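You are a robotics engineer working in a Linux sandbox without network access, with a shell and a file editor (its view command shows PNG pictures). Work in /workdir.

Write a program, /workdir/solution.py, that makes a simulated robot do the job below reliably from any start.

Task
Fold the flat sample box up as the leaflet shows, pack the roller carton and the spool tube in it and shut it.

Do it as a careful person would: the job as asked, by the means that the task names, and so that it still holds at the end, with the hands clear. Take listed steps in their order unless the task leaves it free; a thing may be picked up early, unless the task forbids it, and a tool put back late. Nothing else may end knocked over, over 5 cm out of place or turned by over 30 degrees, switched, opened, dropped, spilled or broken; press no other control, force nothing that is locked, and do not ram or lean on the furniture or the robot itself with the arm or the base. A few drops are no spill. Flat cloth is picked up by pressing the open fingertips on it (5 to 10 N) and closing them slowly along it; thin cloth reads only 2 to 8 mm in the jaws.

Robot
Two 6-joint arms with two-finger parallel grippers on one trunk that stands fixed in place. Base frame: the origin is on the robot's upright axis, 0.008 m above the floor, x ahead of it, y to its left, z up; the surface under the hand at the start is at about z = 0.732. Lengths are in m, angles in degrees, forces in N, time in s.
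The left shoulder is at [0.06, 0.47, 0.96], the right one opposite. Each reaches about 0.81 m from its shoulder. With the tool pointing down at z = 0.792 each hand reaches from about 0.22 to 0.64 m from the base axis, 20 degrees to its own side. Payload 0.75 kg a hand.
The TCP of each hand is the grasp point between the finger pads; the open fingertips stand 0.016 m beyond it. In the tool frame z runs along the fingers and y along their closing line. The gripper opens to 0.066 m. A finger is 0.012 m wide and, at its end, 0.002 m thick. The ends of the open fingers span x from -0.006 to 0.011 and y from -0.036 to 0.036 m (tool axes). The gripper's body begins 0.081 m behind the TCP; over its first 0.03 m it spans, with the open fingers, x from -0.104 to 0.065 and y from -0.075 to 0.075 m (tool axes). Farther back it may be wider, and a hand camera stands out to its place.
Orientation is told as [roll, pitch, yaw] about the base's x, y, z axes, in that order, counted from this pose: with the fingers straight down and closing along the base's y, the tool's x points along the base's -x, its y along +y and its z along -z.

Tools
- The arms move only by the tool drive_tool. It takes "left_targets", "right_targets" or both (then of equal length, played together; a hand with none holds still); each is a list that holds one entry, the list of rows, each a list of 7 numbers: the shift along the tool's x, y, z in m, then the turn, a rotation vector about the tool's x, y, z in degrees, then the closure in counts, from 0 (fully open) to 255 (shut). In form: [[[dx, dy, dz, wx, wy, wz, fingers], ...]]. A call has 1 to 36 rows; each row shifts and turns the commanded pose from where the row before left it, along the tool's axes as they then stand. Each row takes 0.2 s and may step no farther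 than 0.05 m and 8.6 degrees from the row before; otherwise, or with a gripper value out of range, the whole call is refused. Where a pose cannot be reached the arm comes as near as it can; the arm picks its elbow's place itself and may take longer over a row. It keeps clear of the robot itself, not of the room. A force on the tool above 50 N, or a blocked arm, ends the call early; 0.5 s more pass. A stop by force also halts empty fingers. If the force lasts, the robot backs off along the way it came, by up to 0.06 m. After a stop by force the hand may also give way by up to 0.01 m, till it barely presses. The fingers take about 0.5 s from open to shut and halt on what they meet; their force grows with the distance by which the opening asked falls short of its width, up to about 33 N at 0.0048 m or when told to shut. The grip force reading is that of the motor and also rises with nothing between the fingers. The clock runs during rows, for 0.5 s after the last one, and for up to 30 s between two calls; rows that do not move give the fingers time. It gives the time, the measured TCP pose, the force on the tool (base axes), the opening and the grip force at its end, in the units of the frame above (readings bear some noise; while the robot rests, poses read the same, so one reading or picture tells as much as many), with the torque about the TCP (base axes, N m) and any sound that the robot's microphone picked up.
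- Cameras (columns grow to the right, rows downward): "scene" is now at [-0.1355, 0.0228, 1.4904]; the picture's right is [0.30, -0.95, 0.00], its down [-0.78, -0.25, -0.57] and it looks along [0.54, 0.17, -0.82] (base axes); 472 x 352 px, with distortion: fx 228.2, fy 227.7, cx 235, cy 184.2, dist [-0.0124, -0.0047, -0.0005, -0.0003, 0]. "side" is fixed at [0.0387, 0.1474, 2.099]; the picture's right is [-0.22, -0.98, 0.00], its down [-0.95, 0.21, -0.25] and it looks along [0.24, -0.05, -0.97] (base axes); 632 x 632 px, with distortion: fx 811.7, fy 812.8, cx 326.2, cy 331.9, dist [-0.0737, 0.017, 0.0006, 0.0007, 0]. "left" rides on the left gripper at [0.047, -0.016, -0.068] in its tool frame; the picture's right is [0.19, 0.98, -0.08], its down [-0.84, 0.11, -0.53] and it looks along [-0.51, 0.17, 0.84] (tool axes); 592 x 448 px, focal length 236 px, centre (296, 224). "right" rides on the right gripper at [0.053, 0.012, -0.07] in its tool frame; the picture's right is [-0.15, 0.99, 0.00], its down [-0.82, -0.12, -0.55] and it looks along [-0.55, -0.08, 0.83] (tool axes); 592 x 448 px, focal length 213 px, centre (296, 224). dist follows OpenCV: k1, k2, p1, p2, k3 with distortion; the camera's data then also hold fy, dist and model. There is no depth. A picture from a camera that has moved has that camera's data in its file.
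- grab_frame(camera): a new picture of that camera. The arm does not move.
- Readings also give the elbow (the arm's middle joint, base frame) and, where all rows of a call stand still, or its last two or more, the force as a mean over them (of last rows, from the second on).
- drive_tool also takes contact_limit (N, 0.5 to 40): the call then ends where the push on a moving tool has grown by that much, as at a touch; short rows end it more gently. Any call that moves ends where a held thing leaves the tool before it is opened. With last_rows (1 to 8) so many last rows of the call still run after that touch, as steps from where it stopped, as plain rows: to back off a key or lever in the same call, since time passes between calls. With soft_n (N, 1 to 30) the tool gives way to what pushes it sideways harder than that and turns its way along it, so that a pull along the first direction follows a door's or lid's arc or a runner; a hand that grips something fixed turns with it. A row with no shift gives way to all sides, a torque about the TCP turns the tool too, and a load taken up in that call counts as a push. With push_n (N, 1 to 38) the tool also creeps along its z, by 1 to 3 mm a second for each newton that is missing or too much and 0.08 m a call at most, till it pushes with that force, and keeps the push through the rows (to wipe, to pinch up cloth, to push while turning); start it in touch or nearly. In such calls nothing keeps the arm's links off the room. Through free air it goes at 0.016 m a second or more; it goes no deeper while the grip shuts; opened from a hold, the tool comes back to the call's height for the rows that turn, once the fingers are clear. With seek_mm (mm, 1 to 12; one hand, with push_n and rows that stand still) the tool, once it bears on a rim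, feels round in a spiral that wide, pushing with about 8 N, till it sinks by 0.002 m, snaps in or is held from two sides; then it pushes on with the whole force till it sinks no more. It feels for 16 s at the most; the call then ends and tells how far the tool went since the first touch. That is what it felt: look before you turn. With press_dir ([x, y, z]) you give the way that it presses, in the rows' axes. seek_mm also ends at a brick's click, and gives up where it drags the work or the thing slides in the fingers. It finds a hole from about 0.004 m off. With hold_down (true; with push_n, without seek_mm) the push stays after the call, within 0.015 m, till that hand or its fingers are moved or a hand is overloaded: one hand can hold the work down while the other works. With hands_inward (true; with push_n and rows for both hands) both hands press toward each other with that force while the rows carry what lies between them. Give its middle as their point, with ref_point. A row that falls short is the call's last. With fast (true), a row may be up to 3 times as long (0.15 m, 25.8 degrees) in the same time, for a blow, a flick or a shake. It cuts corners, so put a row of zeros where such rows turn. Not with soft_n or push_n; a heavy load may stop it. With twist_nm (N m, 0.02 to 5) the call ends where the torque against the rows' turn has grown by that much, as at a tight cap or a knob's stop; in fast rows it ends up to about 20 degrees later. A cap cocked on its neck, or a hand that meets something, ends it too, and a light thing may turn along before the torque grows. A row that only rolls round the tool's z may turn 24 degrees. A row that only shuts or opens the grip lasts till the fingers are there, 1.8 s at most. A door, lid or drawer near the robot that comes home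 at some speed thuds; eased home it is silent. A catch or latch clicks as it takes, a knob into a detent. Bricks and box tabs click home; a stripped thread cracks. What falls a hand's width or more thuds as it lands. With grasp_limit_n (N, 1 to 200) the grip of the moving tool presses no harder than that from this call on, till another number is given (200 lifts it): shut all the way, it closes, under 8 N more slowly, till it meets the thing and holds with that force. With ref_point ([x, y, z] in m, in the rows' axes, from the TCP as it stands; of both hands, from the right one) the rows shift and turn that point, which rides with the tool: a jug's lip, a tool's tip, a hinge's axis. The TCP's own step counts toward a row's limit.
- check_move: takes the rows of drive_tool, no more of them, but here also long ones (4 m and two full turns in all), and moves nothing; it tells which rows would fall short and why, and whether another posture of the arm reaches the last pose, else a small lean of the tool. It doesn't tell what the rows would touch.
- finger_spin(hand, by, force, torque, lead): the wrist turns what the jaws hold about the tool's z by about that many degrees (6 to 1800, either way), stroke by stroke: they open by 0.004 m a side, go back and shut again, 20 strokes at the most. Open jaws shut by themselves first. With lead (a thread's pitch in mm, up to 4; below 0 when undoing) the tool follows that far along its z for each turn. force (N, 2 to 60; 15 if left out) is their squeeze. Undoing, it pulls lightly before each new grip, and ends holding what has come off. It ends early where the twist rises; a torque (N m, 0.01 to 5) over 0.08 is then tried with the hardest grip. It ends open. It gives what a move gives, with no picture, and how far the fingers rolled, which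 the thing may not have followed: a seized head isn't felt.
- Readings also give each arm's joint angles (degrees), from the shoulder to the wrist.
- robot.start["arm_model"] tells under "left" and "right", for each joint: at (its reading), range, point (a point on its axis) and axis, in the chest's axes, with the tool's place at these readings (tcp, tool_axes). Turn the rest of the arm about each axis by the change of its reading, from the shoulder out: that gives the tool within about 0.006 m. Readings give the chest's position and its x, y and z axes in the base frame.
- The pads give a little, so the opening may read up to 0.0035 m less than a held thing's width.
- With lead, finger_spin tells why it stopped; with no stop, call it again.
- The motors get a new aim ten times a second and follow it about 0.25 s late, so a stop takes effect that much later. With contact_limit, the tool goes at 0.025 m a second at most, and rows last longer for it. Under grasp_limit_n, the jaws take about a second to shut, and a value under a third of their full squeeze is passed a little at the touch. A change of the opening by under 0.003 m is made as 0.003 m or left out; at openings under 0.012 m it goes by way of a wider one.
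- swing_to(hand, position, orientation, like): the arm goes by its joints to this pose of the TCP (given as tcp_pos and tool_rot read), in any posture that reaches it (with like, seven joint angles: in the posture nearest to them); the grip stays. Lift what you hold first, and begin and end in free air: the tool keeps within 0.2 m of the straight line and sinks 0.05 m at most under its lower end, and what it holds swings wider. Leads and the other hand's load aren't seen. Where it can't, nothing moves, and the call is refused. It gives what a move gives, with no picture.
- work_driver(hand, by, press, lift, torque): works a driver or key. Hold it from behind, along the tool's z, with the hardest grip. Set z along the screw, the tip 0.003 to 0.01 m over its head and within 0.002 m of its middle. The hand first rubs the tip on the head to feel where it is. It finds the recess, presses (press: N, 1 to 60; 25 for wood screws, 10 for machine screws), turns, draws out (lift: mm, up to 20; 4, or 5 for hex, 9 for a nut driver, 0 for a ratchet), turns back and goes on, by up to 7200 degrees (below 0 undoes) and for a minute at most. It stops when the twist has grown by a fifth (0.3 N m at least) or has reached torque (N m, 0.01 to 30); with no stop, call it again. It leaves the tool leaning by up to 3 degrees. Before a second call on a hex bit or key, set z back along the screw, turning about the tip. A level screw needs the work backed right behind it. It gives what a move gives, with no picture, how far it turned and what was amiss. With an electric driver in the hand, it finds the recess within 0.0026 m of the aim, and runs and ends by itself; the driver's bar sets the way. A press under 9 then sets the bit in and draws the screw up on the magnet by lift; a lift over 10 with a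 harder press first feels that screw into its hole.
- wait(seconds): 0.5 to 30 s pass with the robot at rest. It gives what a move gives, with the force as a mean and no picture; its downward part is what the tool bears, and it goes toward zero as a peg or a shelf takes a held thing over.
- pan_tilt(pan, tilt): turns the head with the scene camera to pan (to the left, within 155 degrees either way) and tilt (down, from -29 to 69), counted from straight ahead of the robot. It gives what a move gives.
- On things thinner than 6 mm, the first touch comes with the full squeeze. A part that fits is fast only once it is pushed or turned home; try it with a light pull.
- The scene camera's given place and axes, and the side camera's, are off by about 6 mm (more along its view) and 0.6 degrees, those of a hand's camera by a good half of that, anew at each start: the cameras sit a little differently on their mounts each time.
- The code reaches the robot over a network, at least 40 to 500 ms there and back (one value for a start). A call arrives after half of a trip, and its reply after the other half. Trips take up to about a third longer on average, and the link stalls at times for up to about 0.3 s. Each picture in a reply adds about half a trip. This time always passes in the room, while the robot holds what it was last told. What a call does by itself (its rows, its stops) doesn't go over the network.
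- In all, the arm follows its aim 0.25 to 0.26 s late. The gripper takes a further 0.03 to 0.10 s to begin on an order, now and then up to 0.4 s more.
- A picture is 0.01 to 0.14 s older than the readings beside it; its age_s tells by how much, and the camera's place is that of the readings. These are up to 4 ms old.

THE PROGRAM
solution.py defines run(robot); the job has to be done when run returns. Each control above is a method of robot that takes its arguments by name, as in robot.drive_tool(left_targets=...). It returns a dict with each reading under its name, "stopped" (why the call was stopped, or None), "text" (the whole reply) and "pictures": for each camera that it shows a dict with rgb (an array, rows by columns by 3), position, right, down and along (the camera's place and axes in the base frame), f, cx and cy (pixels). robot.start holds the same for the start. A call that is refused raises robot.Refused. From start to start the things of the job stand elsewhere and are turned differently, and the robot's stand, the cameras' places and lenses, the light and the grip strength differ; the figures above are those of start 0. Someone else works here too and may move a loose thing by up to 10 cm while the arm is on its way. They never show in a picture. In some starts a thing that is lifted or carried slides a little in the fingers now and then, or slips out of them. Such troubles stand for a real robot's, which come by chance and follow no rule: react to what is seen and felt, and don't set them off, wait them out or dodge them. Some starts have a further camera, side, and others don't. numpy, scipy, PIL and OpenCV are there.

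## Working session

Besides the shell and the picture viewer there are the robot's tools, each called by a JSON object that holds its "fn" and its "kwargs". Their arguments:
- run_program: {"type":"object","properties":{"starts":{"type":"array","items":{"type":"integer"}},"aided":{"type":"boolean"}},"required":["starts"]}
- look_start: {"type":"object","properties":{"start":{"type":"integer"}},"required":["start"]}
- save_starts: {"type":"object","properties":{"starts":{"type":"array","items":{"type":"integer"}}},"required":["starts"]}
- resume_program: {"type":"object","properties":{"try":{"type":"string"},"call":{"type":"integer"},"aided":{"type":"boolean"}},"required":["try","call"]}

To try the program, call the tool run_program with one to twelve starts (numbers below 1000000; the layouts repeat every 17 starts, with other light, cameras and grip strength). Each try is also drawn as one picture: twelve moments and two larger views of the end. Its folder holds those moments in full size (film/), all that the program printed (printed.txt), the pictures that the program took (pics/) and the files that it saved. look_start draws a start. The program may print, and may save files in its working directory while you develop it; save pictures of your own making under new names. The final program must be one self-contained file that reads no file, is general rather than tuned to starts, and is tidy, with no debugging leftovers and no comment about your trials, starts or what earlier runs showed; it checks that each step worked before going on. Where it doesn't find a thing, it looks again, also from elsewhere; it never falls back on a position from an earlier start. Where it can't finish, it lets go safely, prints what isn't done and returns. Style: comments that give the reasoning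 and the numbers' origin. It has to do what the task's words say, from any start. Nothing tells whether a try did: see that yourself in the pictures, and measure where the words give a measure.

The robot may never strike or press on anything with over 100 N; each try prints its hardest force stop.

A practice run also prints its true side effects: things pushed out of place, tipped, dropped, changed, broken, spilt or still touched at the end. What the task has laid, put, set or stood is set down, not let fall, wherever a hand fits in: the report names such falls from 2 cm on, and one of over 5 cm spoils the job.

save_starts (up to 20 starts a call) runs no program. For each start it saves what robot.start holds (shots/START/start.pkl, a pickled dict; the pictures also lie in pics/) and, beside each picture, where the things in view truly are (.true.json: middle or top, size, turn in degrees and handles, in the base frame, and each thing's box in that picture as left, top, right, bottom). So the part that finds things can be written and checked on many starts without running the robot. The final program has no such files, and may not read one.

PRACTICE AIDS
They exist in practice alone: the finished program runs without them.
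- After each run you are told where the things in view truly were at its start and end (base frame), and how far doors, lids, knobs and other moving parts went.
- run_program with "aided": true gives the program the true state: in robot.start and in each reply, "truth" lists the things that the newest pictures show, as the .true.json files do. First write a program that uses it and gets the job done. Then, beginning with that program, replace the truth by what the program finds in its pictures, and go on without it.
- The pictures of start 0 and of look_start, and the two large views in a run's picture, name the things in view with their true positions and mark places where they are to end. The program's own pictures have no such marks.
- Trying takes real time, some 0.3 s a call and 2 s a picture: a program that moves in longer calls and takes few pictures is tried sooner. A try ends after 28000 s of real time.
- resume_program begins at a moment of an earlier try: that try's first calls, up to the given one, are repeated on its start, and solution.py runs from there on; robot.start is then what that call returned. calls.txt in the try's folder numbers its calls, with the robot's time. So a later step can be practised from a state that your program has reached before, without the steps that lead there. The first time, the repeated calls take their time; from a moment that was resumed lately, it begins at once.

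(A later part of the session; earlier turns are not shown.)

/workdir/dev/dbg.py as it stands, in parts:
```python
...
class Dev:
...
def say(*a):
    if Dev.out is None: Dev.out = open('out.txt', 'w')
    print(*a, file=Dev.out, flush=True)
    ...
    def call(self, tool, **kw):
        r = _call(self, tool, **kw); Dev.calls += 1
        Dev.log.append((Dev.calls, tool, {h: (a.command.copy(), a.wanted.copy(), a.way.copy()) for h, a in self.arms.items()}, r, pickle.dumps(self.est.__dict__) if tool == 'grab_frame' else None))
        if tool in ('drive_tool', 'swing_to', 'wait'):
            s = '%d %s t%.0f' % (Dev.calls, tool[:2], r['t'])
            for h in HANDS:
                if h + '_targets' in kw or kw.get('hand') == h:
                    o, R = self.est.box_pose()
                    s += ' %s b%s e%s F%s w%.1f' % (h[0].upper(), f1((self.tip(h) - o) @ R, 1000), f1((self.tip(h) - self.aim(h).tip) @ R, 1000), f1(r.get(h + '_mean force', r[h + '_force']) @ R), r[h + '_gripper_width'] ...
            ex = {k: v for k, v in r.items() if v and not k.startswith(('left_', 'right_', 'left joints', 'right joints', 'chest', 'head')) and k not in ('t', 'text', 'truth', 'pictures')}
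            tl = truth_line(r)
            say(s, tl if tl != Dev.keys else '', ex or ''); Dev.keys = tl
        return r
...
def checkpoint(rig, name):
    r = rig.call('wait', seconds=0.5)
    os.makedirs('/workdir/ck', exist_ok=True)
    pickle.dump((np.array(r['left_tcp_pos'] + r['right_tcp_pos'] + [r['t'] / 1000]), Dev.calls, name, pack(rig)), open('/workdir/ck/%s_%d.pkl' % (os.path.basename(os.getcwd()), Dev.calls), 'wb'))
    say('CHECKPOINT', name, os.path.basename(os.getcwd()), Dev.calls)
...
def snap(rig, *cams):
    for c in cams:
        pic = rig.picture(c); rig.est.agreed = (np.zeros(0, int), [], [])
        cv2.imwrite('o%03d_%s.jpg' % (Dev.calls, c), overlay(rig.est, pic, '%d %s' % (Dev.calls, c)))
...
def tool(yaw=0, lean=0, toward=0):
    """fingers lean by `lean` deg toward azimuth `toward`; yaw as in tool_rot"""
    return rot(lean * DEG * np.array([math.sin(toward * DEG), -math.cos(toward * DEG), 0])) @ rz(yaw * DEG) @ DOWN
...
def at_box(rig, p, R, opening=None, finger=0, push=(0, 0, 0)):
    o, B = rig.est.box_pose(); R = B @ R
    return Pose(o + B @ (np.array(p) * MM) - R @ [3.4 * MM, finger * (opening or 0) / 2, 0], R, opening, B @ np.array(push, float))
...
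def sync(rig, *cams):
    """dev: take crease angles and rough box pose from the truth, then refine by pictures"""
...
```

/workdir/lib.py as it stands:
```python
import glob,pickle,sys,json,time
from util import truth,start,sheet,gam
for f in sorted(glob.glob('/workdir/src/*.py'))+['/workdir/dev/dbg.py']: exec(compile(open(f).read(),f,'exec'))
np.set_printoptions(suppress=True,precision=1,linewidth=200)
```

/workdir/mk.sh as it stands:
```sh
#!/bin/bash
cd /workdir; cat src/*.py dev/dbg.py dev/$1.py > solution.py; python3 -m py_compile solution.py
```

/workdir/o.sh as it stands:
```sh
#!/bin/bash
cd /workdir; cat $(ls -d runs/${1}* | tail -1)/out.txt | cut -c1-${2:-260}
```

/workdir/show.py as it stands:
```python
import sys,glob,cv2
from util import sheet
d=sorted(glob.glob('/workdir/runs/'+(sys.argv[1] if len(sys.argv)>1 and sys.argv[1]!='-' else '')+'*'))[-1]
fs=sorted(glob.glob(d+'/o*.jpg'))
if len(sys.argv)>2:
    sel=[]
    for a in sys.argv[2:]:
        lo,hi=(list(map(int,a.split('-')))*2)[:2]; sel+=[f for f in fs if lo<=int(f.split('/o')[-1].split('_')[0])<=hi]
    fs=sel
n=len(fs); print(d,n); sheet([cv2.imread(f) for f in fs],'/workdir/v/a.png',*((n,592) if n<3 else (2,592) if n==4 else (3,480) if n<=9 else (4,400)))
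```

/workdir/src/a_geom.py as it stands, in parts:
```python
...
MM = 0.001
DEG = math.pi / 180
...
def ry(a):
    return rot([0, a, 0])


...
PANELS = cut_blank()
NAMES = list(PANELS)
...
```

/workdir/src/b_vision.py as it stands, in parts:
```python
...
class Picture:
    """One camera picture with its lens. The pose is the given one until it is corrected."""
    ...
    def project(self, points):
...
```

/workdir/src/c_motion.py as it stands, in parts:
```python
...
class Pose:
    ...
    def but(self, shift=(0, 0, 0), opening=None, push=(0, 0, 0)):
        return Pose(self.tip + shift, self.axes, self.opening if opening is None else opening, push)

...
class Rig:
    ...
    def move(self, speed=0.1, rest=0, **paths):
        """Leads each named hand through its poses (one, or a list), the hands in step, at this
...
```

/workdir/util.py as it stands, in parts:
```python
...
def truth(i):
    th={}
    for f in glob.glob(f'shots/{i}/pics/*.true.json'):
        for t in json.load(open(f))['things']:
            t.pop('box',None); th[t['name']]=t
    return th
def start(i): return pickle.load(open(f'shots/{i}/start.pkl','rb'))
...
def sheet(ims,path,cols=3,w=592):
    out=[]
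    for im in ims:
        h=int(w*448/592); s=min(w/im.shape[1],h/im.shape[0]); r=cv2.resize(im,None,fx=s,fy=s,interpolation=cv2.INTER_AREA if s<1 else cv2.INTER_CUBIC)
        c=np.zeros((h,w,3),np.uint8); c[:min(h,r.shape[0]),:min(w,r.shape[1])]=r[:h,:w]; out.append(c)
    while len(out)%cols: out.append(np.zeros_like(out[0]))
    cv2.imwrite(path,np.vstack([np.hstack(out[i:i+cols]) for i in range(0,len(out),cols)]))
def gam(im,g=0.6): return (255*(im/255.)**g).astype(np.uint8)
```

{"fn": "resume_program", "kwargs": {"try": "012_start15", "call": 66, "aided": true}}

```text
start 15: the program ran to its end; ended at 260 s after 52 calls; force stops 0; side effects: the hand isn't clear of sample box; picture: runs/013_start15/film.png
truly, at the start (base frame, m): flat sample box middle [0.48, 0.018, 0.751], turned -177.0 degrees; roller carton middle [0.578, 0.303, 0.759], turned -54.0 degrees; flat sample box inside top [0.48, 0.016, 0.752], turned -177.0 degrees; spool tube middle [0.332, 0.272, 0.76], turned -32.0 degrees; flat sample box right side middle [0.369, 0.012, 0.751], turned to 0.0 degrees (shut 90.0, open 0.0); flat sample box right back ear middle [0.375, -0.086, 0.751], turned to 0.0 degrees (shut 90.0, open 0.0); flat sample box right front ear middle [0.364, 0.112, 0.751], turned to -0.0 degrees (shut 90.0, open 0.0); flat sample box back wall middle [0.485, -0.081, 0.751], turned to -0.0 degrees (shut 90.0, open 0.0); flat sample box right lid wing middle [0.39, -0.182, 0.751], turned to 0.0 degrees (shut 90.0, open 0.0); flat sample box inner wall middle [0.472, 0.17, 0.751], turned to 0.0 degrees (shut 90.0, open 0.0); flat sample box front wall middle [0.475, 0.116, 0.751], turned to -0.0 degrees (shut 90.0, open 0.0); flat sample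 box wall top middle [0.473, 0.143, 0.751], turned to -0.0 degrees (shut 90.0, open 0.0); flat sample box lid middle [0.49, -0.173, 0.751], turned to 0.0 degrees (shut 90.0, open 0.0); flat sample box left side middle [0.59, 0.023, 0.751], turned to 0.0 degrees (shut 90.0, open 0.0); flat sample box left back ear middle [0.595, -0.074, 0.751], turned to 0.0 degrees (shut 90.0, open 0.0); flat sample box left front ear middle [0.585, 0.123, 0.751], turned to -0.0 degrees (shut 90.0, open 0.0)
truly, at the end (base frame, m): flat sample box middle [0.437, 0.073, 0.751], turned -178.0 degrees; roller carton middle [0.578, 0.303, 0.759], turned -54.0 degrees; flat sample box inside top [0.437, 0.071, 0.752], turned -178.0 degrees; spool tube middle [0.302, 0.421, 0.76], turned -32.0 degrees; flat sample box right side middle [0.339, 0.07, 0.772], turned to 62.4 degrees (shut 90.0, open 0.0); flat sample box right front ear middle [0.336, 0.17, 0.772], turned to 0.0 degrees (shut 90.0, open 0.0); flat sample box right back ear middle [0.342, -0.027, 0.772], turned to 0.0 degrees (shut 90.0, open 0.0); flat sample box right lid wing middle [0.342, -0.124, 0.751], turned to 0.4 degrees (shut 90.0, open 0.0); flat sample box lid flap middle [0.445, -0.207, 0.751], turned to -0.0 degrees (shut 90.0, open 0.0); flat sample box front wall middle [0.434, 0.171, 0.751], turned to 0.1 degrees (shut 90.0, open 0.0); flat sample box wall top middle [0.433, 0.199, 0.751], turned to -0.0 degrees (shut 90.0, open 0.0); flat sample box back wall middle [0.439, -0.025, 0.751], turned to -0.0 degrees (shut 90.0, open 0.0); flat sample box inner wall middle [0.432, 0.226, 0.751], turned to -0.0 degrees (shut 90.0, open 0.0); flat sample box lid middle [0.442, -0.118, 0.751], turned to 0.0 degrees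 (shut 90.0, open 0.0); flat sample box left side middle [0.547, 0.076, 0.751], turned to 0.2 degrees (shut 90.0, open 0.0); flat sample box left front ear middle [0.544, 0.176, 0.751], turned to 0.2 degrees (shut 90.0, open 0.0)
truly, parts that move: flat sample box right side turns from 90 (shut) to 0 (open) degrees: 0 at the start, 0 to 115.1 on the way, 62.4 at the end; flat sample box right back ear turns from 90 (shut) to 0 (open) degrees: 0 at the start, 0 to 0 on the way, 0 at the end; flat sample box right front ear turns from 90 (shut) to 0 (open) degrees: -0 at the start, -0 to -0 on the way, 0 at the end; flat sample box back wall turns from 90 (shut) to 0 (open) degrees: -0 at the start, -0 to 0.1 on the way, -0 at the end; flat sample box right lid wing turns from 90 (shut) to 0 (open) degrees: 0 at the start, 0 to 0.4 on the way, 0.4 at the end; flat sample box inner wall turns from 90 (shut) to 0 (open) degrees: 0 at the start, 0 to 0 on the way, -0 at the end; flat sample box front wall turns from 90 (shut) to 0 (open) degrees: -0 at the start, -0 to 0.2 on the way, 0.1 at the end; flat sample box wall top turns from 90 (shut) to 0 (open) degrees: -0 at the start, -0 to -0 on the way, -0 at the end
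```

```bash
cd /workdir && ./o.sh; python3 show.py
```

```text
restored 66 side1 0.0004123105625617476
67 dr t134 L b[-112.9 18.0 11.1] e[-0.4 1.4 -0.9] F[0.3 -0.3 -2.4] w65.5 box [388 73 751] 2 t0 side-=5 
   fit left 0.93 [385.9 71.6 750.4] 2.2 side-=4
   fit right 0.89 [385.9 71.6 750.4] 2.2 side-=5
70 dr t136 L b[-110.0 17.9 1.3] e[-0.1 1.3 -0.2] F[-1.8 2.8 14.5] w60.5 box [388 72 751] 2 t0 side-=5 
71 dr t138 L b[-109.0 17.2 1.2] e[-3.1 0.6 -0.3] F[-2.8 3.4 12.2] w48.4 box [389 71 751] 2 t0 side-=6 
72 dr t141 L b[-98.0 15.7 17.9] e[-1.4 -0.9 -0.7] F[-3.8 1.6 13.6] w44.1 box [394 69 751] 2 t0 side-=49 
74 dr t143 L b[-100.6 15.9 24.6] e[2.2 -0.7 -0.2] F[4.2 -4.9 5.8] w65.1 box [398 69 751] 2 t0 side-=21 
75 dr t146 L b[-113.8 16.6 7.9] e[-1.3 0.0 -0.1] F[0.9 -1.6 -2.3] w65.9 box [397 71 751] 2 t0 side-=21 
76 dr t147 L b[-114.5 19.5 9.8] e[-2.0 2.9 -2.2] F[0.3 -0.2 -2.5] w65.9  
   fit left 0.96 [395.1 69.5 750.4] 1.8 side-=21
   fit right 0.89 [394.9 69.6 750.4] 1.9 side-=22
79 dr t150 L b[-107.8 18.0 1.3] e[0.6 1.4 -0.2] F[-1.5 2.8 11.7] w58.1  
80 dr t151 L b[-105.1 15.3 1.1] e[-0.7 -1.3 -0.4] F[-2.3 3.5 11.1] w42.1 box [401 68 751] 2 t0 side-=23 
81 dr t155 L b[-94.2 13.9 19.2] e[0.1 -2.7 2.8] F[-4.7 4.2 17.9] w35.1 box [404 65 751] 1 t0 side-=71 
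83 dr t157 L b[-98.6 16.9 24.5] e[4.2 0.3 -0.3] F[4.7 -4.6 5.9] w65.1 box [409 68 751] 1 t0 side-=34 
84 dr t160 L b[-113.4 15.5 7.0] e[-0.9 -1.1 -1.0] F[2.2 -3.3 -1.3] w65.9 box [407 69 751] 1 t0 side-=34 
85 dr t161 L b[-112.9 15.9 11.0] e[-0.4 -0.7 -1.0] F[1.7 -3.3 -2.1] w65.9  
   fit left 0.96 [405.1 68.1 750.4] 1.1 side-=34
   fit right 0.88 [405.1 68.1 750.4] 1.2 side-=34
88 dr t164 L b[-104.9 16.3 1.7] e[1.0 -0.3 0.2] F[-3.0 4.2 16.8] w52.6  
89 dr t165 L b[-102.6 15.3 1.5] e[-0.7 -1.3 0.0] F[-3.2 3.3 14.7] w35.5 box [409 68 751] 1 t0 side-=38 
90 dr t168 L b[-94.3 13.8 12.5] e[0.6 -2.8 2.1] F[-2.3 0.5 16.4] w29.3 box [413 66 751] 1 t0 side-=73 
92 dr t170 L b[-101.3 18.9 17.7] e[6.8 2.3 -0.3] F[4.3 -4.0 4.6] w65.1 box [420 69 751] 1 t0 side-=37 
93 dr t173 L b[-112.3 17.8 6.9] e[0.2 1.2 -1.1] F[2.0 -3.7 -3.1] w65.5 box [419 70 751] 1 t0 side-=37 
94 dr t174 L b[-113.3 18.8 11.3] e[-0.8 2.2 -0.7] F[1.5 -2.5 -2.4] w65.5  
   fit left 0.96 [416.4 69.0 750.4] 0.6 side-=38
   fit right 0.88 [416.5 68.9 750.3] 0.5 side-=38
97 dr t177 L b[-105.5 16.5 1.7] e[-0.3 -0.1 0.2] F[-0.8 0.6 10.8] w51.5  
98 dr t178 L b[-101.2 16.2 1.8] e[-0.0 -0.4 0.3] F[-2.6 2.8 13.0] w28.9 box [418 69 751] 1 t0 side-=50 
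99 dr t182 L b[-89.6 19.3 2.4] e[2.4 2.7 -6.4] F[-2.5 2.3 5.5] w2.7 box [415 70 751] 0 t0 side-=112 
101 dr t184 L b[-102.9 18.1 17.9] e[5.2 1.5 -0.1] F[4.9 -3.8 4.7] w65.5 box [430 71 751] 1 t0 side-=59 
102 dr t186 L b[-112.3 17.2 8.2] e[0.2 0.6 0.2] F[2.6 -4.0 -1.0] w65.9 box [428 72 751] 1 t0 side-=59 
103 dr t187 L b[-112.4 18.3 11.9] e[0.1 1.7 -0.1] F[1.5 -2.1 -2.4] w65.9  
   fit left 0.91 [425.5 71.1 750.3] 0.7 side-=59
   fit right 0.85 [425.5 71.0 750.3] 0.7 side-=59 wing-=1
106 dr t190 L b[-99.2 17.5 1.5] e[-0.8 0.9 -0.0] F[-2.0 2.2 10.7] w37.8 box [427 72 751] 1 t0 side-=59 
107 dr t192 L b[-90.7 17.7 1.5] e[3.7 1.1 -0.0] F[-0.7 1.2 10.1] w2.3 box [424 72 751] 1 t0 side-=89 
108 dr t196 L b[-78.3 12.5 5.6] e[2.0 -4.1 3.3] F[3.8 -5.0 17.2] w10.5 box [439 66 751] 1 t0 side-=115 
110 dr t198 L b[-97.5 19.1 24.6] e[5.3 2.5 -0.2] F[5.4 -4.5 4.7] w65.5 box [439 73 751] 1 t0 side-=63 
111 dr t201 L b[-112.9 16.4 7.7] e[-0.4 -0.2 -0.3] F[2.5 -3.7 -2.5] w65.9 box [437 73 751] 2 t0 side-=62 
112 wa t202  
CHECKPOINT side2 013_start15 112
116 wa t208  
117 wa t229  
118 wa t260  
/workdir/runs/013_start15 18
```

```bash
cd /workdir && cat > dev/e6.py <<'E'
def experiment(rig, at):
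    est = rig.est
    def S(a, opening, r=10, f=0):
        return at_box(rig, [-86.5 - r * math.cos(a * DEG), 20, r * math.sin(a * DEG)], ry((a - 90) * DEG) @ tool(-90), opening, 0, push=[0, 0, -f])
    sync(rig, 'left', 'right')
    rig.move(0.05, left=[S(80, .066), S(80, .04)]); rig.move(0.05, left=S(80, 0), rest=3, grasp_limit_n=200)
    d = np.array([-.055, 0, 0]); rig.move(0.05, left=S(80, 0).but(d), rest=1); est.x[est.at['box'][:3]] += d; sync(rig, 'left', 'right')
    for top, hold in ((120, 0), (120, 30), (120, 0), (120, 0), (135, 0), (150, 0)):
        rig.move(0.05, left=S(80, 0), rest=2)
        rig.move(0.05, left=[S(a, 0, f=3) for a in np.linspace(80, top, 4)], rest=1); say(rig.reply['left_torque'], rig.reply['left_grasp_force'], rig.reply['left_tool_rot'])
        if hold: rig.call('wait', seconds=hold); rig.call('wait', seconds=hold)
        if top > 120: snap(rig, 'right')
        rig.move(0.05, left=[S(a, 0) for a in np.linspace(top, 75, 4)], rest=1);  say(rig.reply['left_torque'])
        rig.move(0.05, left=S(75, .04), rest=2)
    checkpoint(rig, 'side3')
    snap(rig, 'left', 'right')
E
./mk.sh e6
```

```text
(no output)
```

{"fn": "resume_program", "kwargs": {"try": "013_start15", "call": 112, "aided": true}}

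```text
start 15: the program ran to its end; ended at 329 s after 38 calls; force stops 0; side effects: the hand isn't clear of sample box; picture: runs/014_start15/film.png
truly, at the start (base frame, m): flat sample box middle [0.48, 0.018, 0.751], turned -177.0 degrees; roller carton middle [0.578, 0.303, 0.759], turned -54.0 degrees; flat sample box inside top [0.48, 0.016, 0.752], turned -177.0 degrees; spool tube middle [0.332, 0.272, 0.76], turned -32.0 degrees; flat sample box right side middle [0.369, 0.012, 0.751], turned to 0.0 degrees (shut 90.0, open 0.0); flat sample box right back ear middle [0.375, -0.086, 0.751], turned to 0.0 degrees (shut 90.0, open 0.0); flat sample box right front ear middle [0.364, 0.112, 0.751], turned to -0.0 degrees (shut 90.0, open 0.0); flat sample box back wall middle [0.485, -0.081, 0.751], turned to -0.0 degrees (shut 90.0, open 0.0); flat sample box right lid wing middle [0.39, -0.182, 0.751], turned to 0.0 degrees (shut 90.0, open 0.0); flat sample box inner wall middle [0.472, 0.17, 0.751], turned to 0.0 degrees (shut 90.0, open 0.0); flat sample box front wall middle [0.475, 0.116, 0.751], turned to -0.0 degrees (shut 90.0, open 0.0); flat sample box wall top middle [0.473, 0.143, 0.751], turned to -0.0 degrees (shut 90.0, open 0.0); flat sample box lid middle [0.49, -0.173, 0.751], turned to 0.0 degrees (shut 90.0, open 0.0); flat sample box left side middle [0.59, 0.023, 0.751], turned to 0.0 degrees (shut 90.0, open 0.0); flat sample box left back ear middle [0.595, -0.074, 0.751], turned to 0.0 degrees (shut 90.0, open 0.0); flat sample box left front ear middle [0.585, 0.123, 0.751], turned to -0.0 degrees (shut 90.0, open 0.0)
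truly, at the end (base frame, m): flat sample box middle [0.384, 0.07, 0.751], turned -178.0 degrees; roller carton middle [0.578, 0.303, 0.759], turned -54.0 degrees; flat sample box inside top [0.384, 0.068, 0.752], turned -178.0 degrees; spool tube middle [0.302, 0.421, 0.76], turned -32.0 degrees; flat sample box right side middle [0.29, 0.066, 0.774], turned to 72.7 degrees (shut 90.0, open 0.0); flat sample box right front ear middle [0.286, 0.166, 0.774], turned to -1.1 degrees (shut 90.0, open 0.0); flat sample box lid flap middle [0.395, -0.209, 0.751], turned to 0.0 degrees (shut 90.0, open 0.0); flat sample box right back ear middle [0.294, -0.031, 0.774], turned to -1.0 degrees (shut 90.0, open 0.0); flat sample box front wall middle [0.38, 0.168, 0.751], turned to 0.4 degrees (shut 90.0, open 0.0); flat sample box right lid wing middle [0.292, -0.128, 0.751], turned to 0.4 degrees (shut 90.0, open 0.0); flat sample box wall top middle [0.379, 0.196, 0.751], turned to -0.0 degrees (shut 90.0, open 0.0); flat sample box back wall middle [0.388, -0.028, 0.751], turned to -0.0 degrees (shut 90.0, open 0.0); flat sample box lid middle [0.392, -0.121, 0.751], turned to -0.0 degrees (shut 90.0, open 0.0); flat sample box inner wall middle [0.378, 0.223, 0.751], turned to -0.0 degrees (shut 90.0, open 0.0); flat sample box left side middle [0.494, 0.075, 0.751], turned to 1.3 degrees (shut 90.0, open 0.0); flat sample box left lid wing middle [0.492, -0.12, 0.751], turned to 0.3 degrees (shut 90.0, open 0.0)
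truly, parts that move: flat sample box right side turns from 90 (shut) to 0 (open) degrees: 0 at the start, 0 to 138 on the way, 72.7 at the end; flat sample box right back ear turns from 90 (shut) to 0 (open) degrees: 0 at the start, -7.1 to 0 on the way, -1 at the end; flat sample box right front ear turns from 90 (shut) to 0 (open) degrees: -0 at the start, -7.1 to -0 on the way, -1.1 at the end; flat sample box back wall turns from 90 (shut) to 0 (open) degrees: -0 at the start, -0.4 to 0.8 on the way, -0 at the end; flat sample box right lid wing turns from 90 (shut) to 0 (open) degrees: 0 at the start, 0 to 0.4 on the way, 0.4 at the end; flat sample box inner wall turns from 90 (shut) to 0 (open) degrees: 0 at the start, 0 to 0 on the way, -0 at the end; flat sample box front wall turns from 90 (shut) to 0 (open) degrees: -0 at the start, -0 to 0.4 on the way, 0.4 at the end; flat sample box wall top turns from 90 (shut) to 0 (open) degrees: -0 at the start, -0 to -0 on the way, -0 at the end
```

```bash
cd /workdir && ./o.sh; python3 show.py
```

```text
restored 112 side2 0.0003316624790355579
   fit left 0.89 [434.4 72.0 750.3] 1.5 side-=63
   fit right 0.81 [434.1 72.2 750.3] 1.5 side-=63
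115 dr t206 L b[-88.0 16.8 9.2] e[0.2 0.2 -0.6] F[1.2 -2.9 -2.1] w39.8 box [437 73 751] 2 t0 side-=62 
116 dr t207 L b[-87.2 16.5 10.8] e[1.1 -0.1 1.0] F[0.9 -0.9 -0.2] w2.0 box [438 73 751] 2 t0 side-=79 
117 dr t209 L b[-142.1 17.3 10.7] e[1.1 -0.6 0.8] F[2.9 -4.0 0.1] w2.0 box [383 72 751] 2 t0 side-=80 
   fit left 0.92 [381.3 71.4 750.3] 1.8 side-=79
   fit right 0.86 [381.0 71.5 750.3] 1.7 side-=79
120 dr t211 L b[-87.8 15.5 10.8] e[0.5 -1.1 0.9] F[-1.5 2.7 1.3] w2.0 box [385 71 751] 2 t0 side-=80 
121 dr t214 L b[-80.1 16.9 9.3] e[1.4 0.3 0.6] F[-3.4 2.8 1.6] w2.0 box [385 71 751] 1 t0 side-=119 
[-0.02, -0.25, 0.0] 30.4 [-31.2, 0.2, -87.6]
122 dr t217 L b[-89.8 15.7 10.8] e[-0.7 -0.9 1.2] F[1.1 -2.8 -0.1] w2.0 box [383 71 751] 2 t0 side-=75 
[0.15, 0.02, 0.06]
123 dr t218 L b[-89.0 15.8 11.0] e[0.1 -0.8 1.4] F[1.0 -1.9 -1.9] w39.8 box [384 71 751] 2 t0 side-=66 
124 dr t220 L b[-87.1 16.5 11.5] e[1.2 -0.1 1.7] F[-1.5 2.4 1.5] w2.0 box [385 72 751] 2 t0 side-=79 
125 dr t222 L b[-79.5 16.0 9.7] e[2.0 -0.6 1.0] F[-1.6 2.4 3.2] w2.0 box [385 70 751] 2 t0 side-=119 
[-0.03, -0.22, -0.03] 30.0 [-31.0, 0.1, -87.4]
126 wa t253  
127 wa t284  
128 dr t287 L b[-89.3 13.4 11.3] e[-0.2 -3.2 1.7] F[0.4 -2.5 -0.7] w2.0 box [384 69 751] 2 t0 side-=75 
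[-0.07, 0.05, 0.04]
129 dr t288 L b[-90.1 14.6 9.5] e[-1.0 -2.0 -0.1] F[1.6 -3.4 -1.6] w39.8 box [384 69 751] 2 t0 side-=70 
130 dr t290 L b[-86.5 15.4 11.9] e[1.8 -1.2 2.0] F[-0.7 2.6 2.1] w2.0 box [386 68 751] 2 t0 side-=79 
131 dr t292 L b[-79.2 15.8 10.3] e[2.3 -0.8 1.7] F[-2.5 3.4 4.9] w2.0 box [385 68 751] 2 t0 side-=119 
[0.0, -0.18, -0.01] 29.8 [-31.3, 0.3, -87.5]
132 dr t295 L b[-88.1 13.9 12.2] e[0.9 -2.7 2.6] F[1.3 -3.0 -1.4] w2.0 box [386 67 751] 2 t0 side-=75 
[0.17, 0.02, 0.06]
133 dr t297 L b[-87.7 13.8 12.5] e[1.4 -2.8 2.8] F[1.2 -2.4 -1.1] w39.8 box [386 67 751] 2 t0 side-=70 
134 dr t298 L b[-85.6 14.4 12.4] e[2.6 -2.2 2.5] F[-1.3 3.1 1.4] w2.0 box [387 68 751] 2 t0 side-=80 
135 dr t301 L b[-80.1 16.6 10.8] e[1.4 0.0 2.2] F[-2.3 2.0 2.9] w2.0 box [384 69 751] 2 t0 side-=119 
[-0.13, -0.18, 0.05] 30.0 [-31.2, 0.1, -87.3]
136 dr t304 L b[-88.2 14.7 12.3] e[0.9 -1.9 2.7] F[0.8 -3.8 0.6] w2.0 box [386 68 751] 2 t0 side-=75 
[0.1, 0.0, 0.09]
137 dr t306 L b[-88.2 14.7 12.3] e[0.9 -1.9 2.7] F[-0.2 0.5 0.1] w39.8 box [386 68 751] 2 t0 side-=70 
138 dr t307 L b[-87.1 14.2 13.1] e[1.1 -2.4 3.3] F[-1.4 2.9 3.3] w2.0 box [386 68 751] 2 t0 side-=79 
139 dr t310 L b[-77.3 16.5 9.4] e[2.1 -0.1 2.3] F[-3.1 3.2 4.2] w2.0 box [384 69 751] 1 t0 side-=134 
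[-0.01, -0.16, 0.01] 30.2 [-46.0, 0.1, -87.6]
141 dr t314 L b[-89.6 15.1 13.3] e[-0.5 -1.5 3.7] F[1.1 -3.9 0.9] w2.0 box [384 69 751] 2 t0 side-=75 
[0.05, 0.05, 0.08]
142 dr t316 L b[-89.4 16.1 12.8] e[-0.3 -0.5 3.2] F[1.3 -2.5 -1.0] w39.8  
143 dr t317 L b[-87.7 16.9 12.8] e[0.5 0.3 2.9] F[-1.6 2.8 1.0] w2.0 box [385 70 751] 2 t0 side-=80 
144 dr t321 L b[-74.9 14.6 15.0] e[3.0 -2.0 10.0] F[-0.5 2.3 13.7] w2.7 box [386 67 754] 2 t2 be-=-7 fe-=-7 side+=2 side-=138 
[0.2, -2.04, 0.1] 29.4 [-57.5, 0.1, -87.7]
146 dr t325 L b[-90.8 16.3 12.4] e[-1.7 -0.3 2.8] F[0.8 -3.7 -0.3] w2.0 box [384 70 751] 2 t0 be-=-1 fe-=-1 side+=1 side-=73 
[-0.05, 0.06, 0.06]
147 dr t327 L b[-90.5 16.7 11.7] e[-1.4 0.1 2.1] F[1.4 -3.3 -1.5] w39.8  
148 wa t328  
CHECKPOINT side3 014_start15 148
/workdir/runs/014_start15 8
```

```bash
cd /workdir
cat util.py; grep -l leaflet *.py | head; python3 - <<'E'
import json
t=json.load(open('/workdir/shots/2/pics/000_side.true.json'))
print([x['name'] for x in t if 'flat' not in x['name']])
E
```

```text
import pickle,json,glob,sys
import numpy as np, cv2
def truth(i):
    th={}
    for f in glob.glob(f'shots/{i}/pics/*.true.json'):
        for t in json.load(open(f))['things']:
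            t.pop('box',None); th[t['name']]=t
    return th
def start(i): return pickle.load(open(f'shots/{i}/start.pkl','rb'))
def project(p,P):
    P=np.asarray(P,float); d=P-np.asarray(p['position'])
    z=d@np.asarray(p['along']); x=d@np.asarray(p['right'])/z; y=d@np.asarray(p['down'])/z
    if 'dist' in p:
        k1,k2,p1,p2,k3=p['dist']; r2=x*x+y*y; k=1+k1*r2+k2*r2*r2+k3*r2**3
        x,y=x*k+2*p1*x*y+p2*(r2+2*x*x), y*k+p1*(r2+2*y*y)+2*p2*x*y
    return np.stack([p['f']*x+p['cx'],p.get('fy',p['f'])*y+p['cy']],-1)
def sheet(ims,path,cols=3,w=592):
    out=[]
    for im in ims:
        h=int(w*448/592); s=min(w/im.shape[1],h/im.shape[0]); r=cv2.resize(im,None,fx=s,fy=s,interpolation=cv2.INTER_AREA if s<1 else cv2.INTER_CUBIC)
        c=np.zeros((h,w,3),np.uint8); c[:min(h,r.shape[0]),:min(w,r.shape[1])]=r[:h,:w]; out.append(c)
    while len(out)%cols: out.append(np.zeros_like(out[0]))
    cv2.imwrite(path,np.vstack([np.hstack(out[i:i+cols]) for i in range(0,len(out),cols)]))
def gam(im,g=0.6): return (255*(im/255.)**g).astype(np.uint8)
solution.py
t4.pyTraceback (most recent call last):
  File "<stdin>", line 3, in <module>
TypeError: string indices must be integers, not 'str'
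```

```bash
cd /workdir && cat > t14.py <<'E'
from lib import *
ims=[]
for i in range(17):
    s=start(i); T=truth(i); b=T['flat sample box']; z=b['centre'][2]
    pic=Picture('side',s['pictures']['side'])
    k=2.8*MM
    ys=np.arange(.56,-.56,-k); xs=np.arange(.82,.08,-k)
    P=np.stack([*np.meshgrid(xs,ys,indexing='ij'),np.full((len(xs),len(ys)),z)],-1)
    uv=pic.project(P).astype(np.float32)
    im=cv2.remap(gam(s['pictures']['side']['rgb'][...,::-1].copy()),uv[...,0],uv[...,1],cv2.INTER_LINEAR)
    for n in NAMES:
        o=PANELS[n][3]+[.385,0]
        cv2.polylines(im,[np.round(np.c_[(.56-o[:,1])/k,(.82-o[:,0])/k]).astype(np.int32)],True,(0,255,0),1)
    cv2.putText(im,str(i),(4,18),0,.6,(0,255,255),2); ims.append(im)
sheet(ims,'v/a.png',4,400)
E
python3 t14.py
```

```text
(no output)
```

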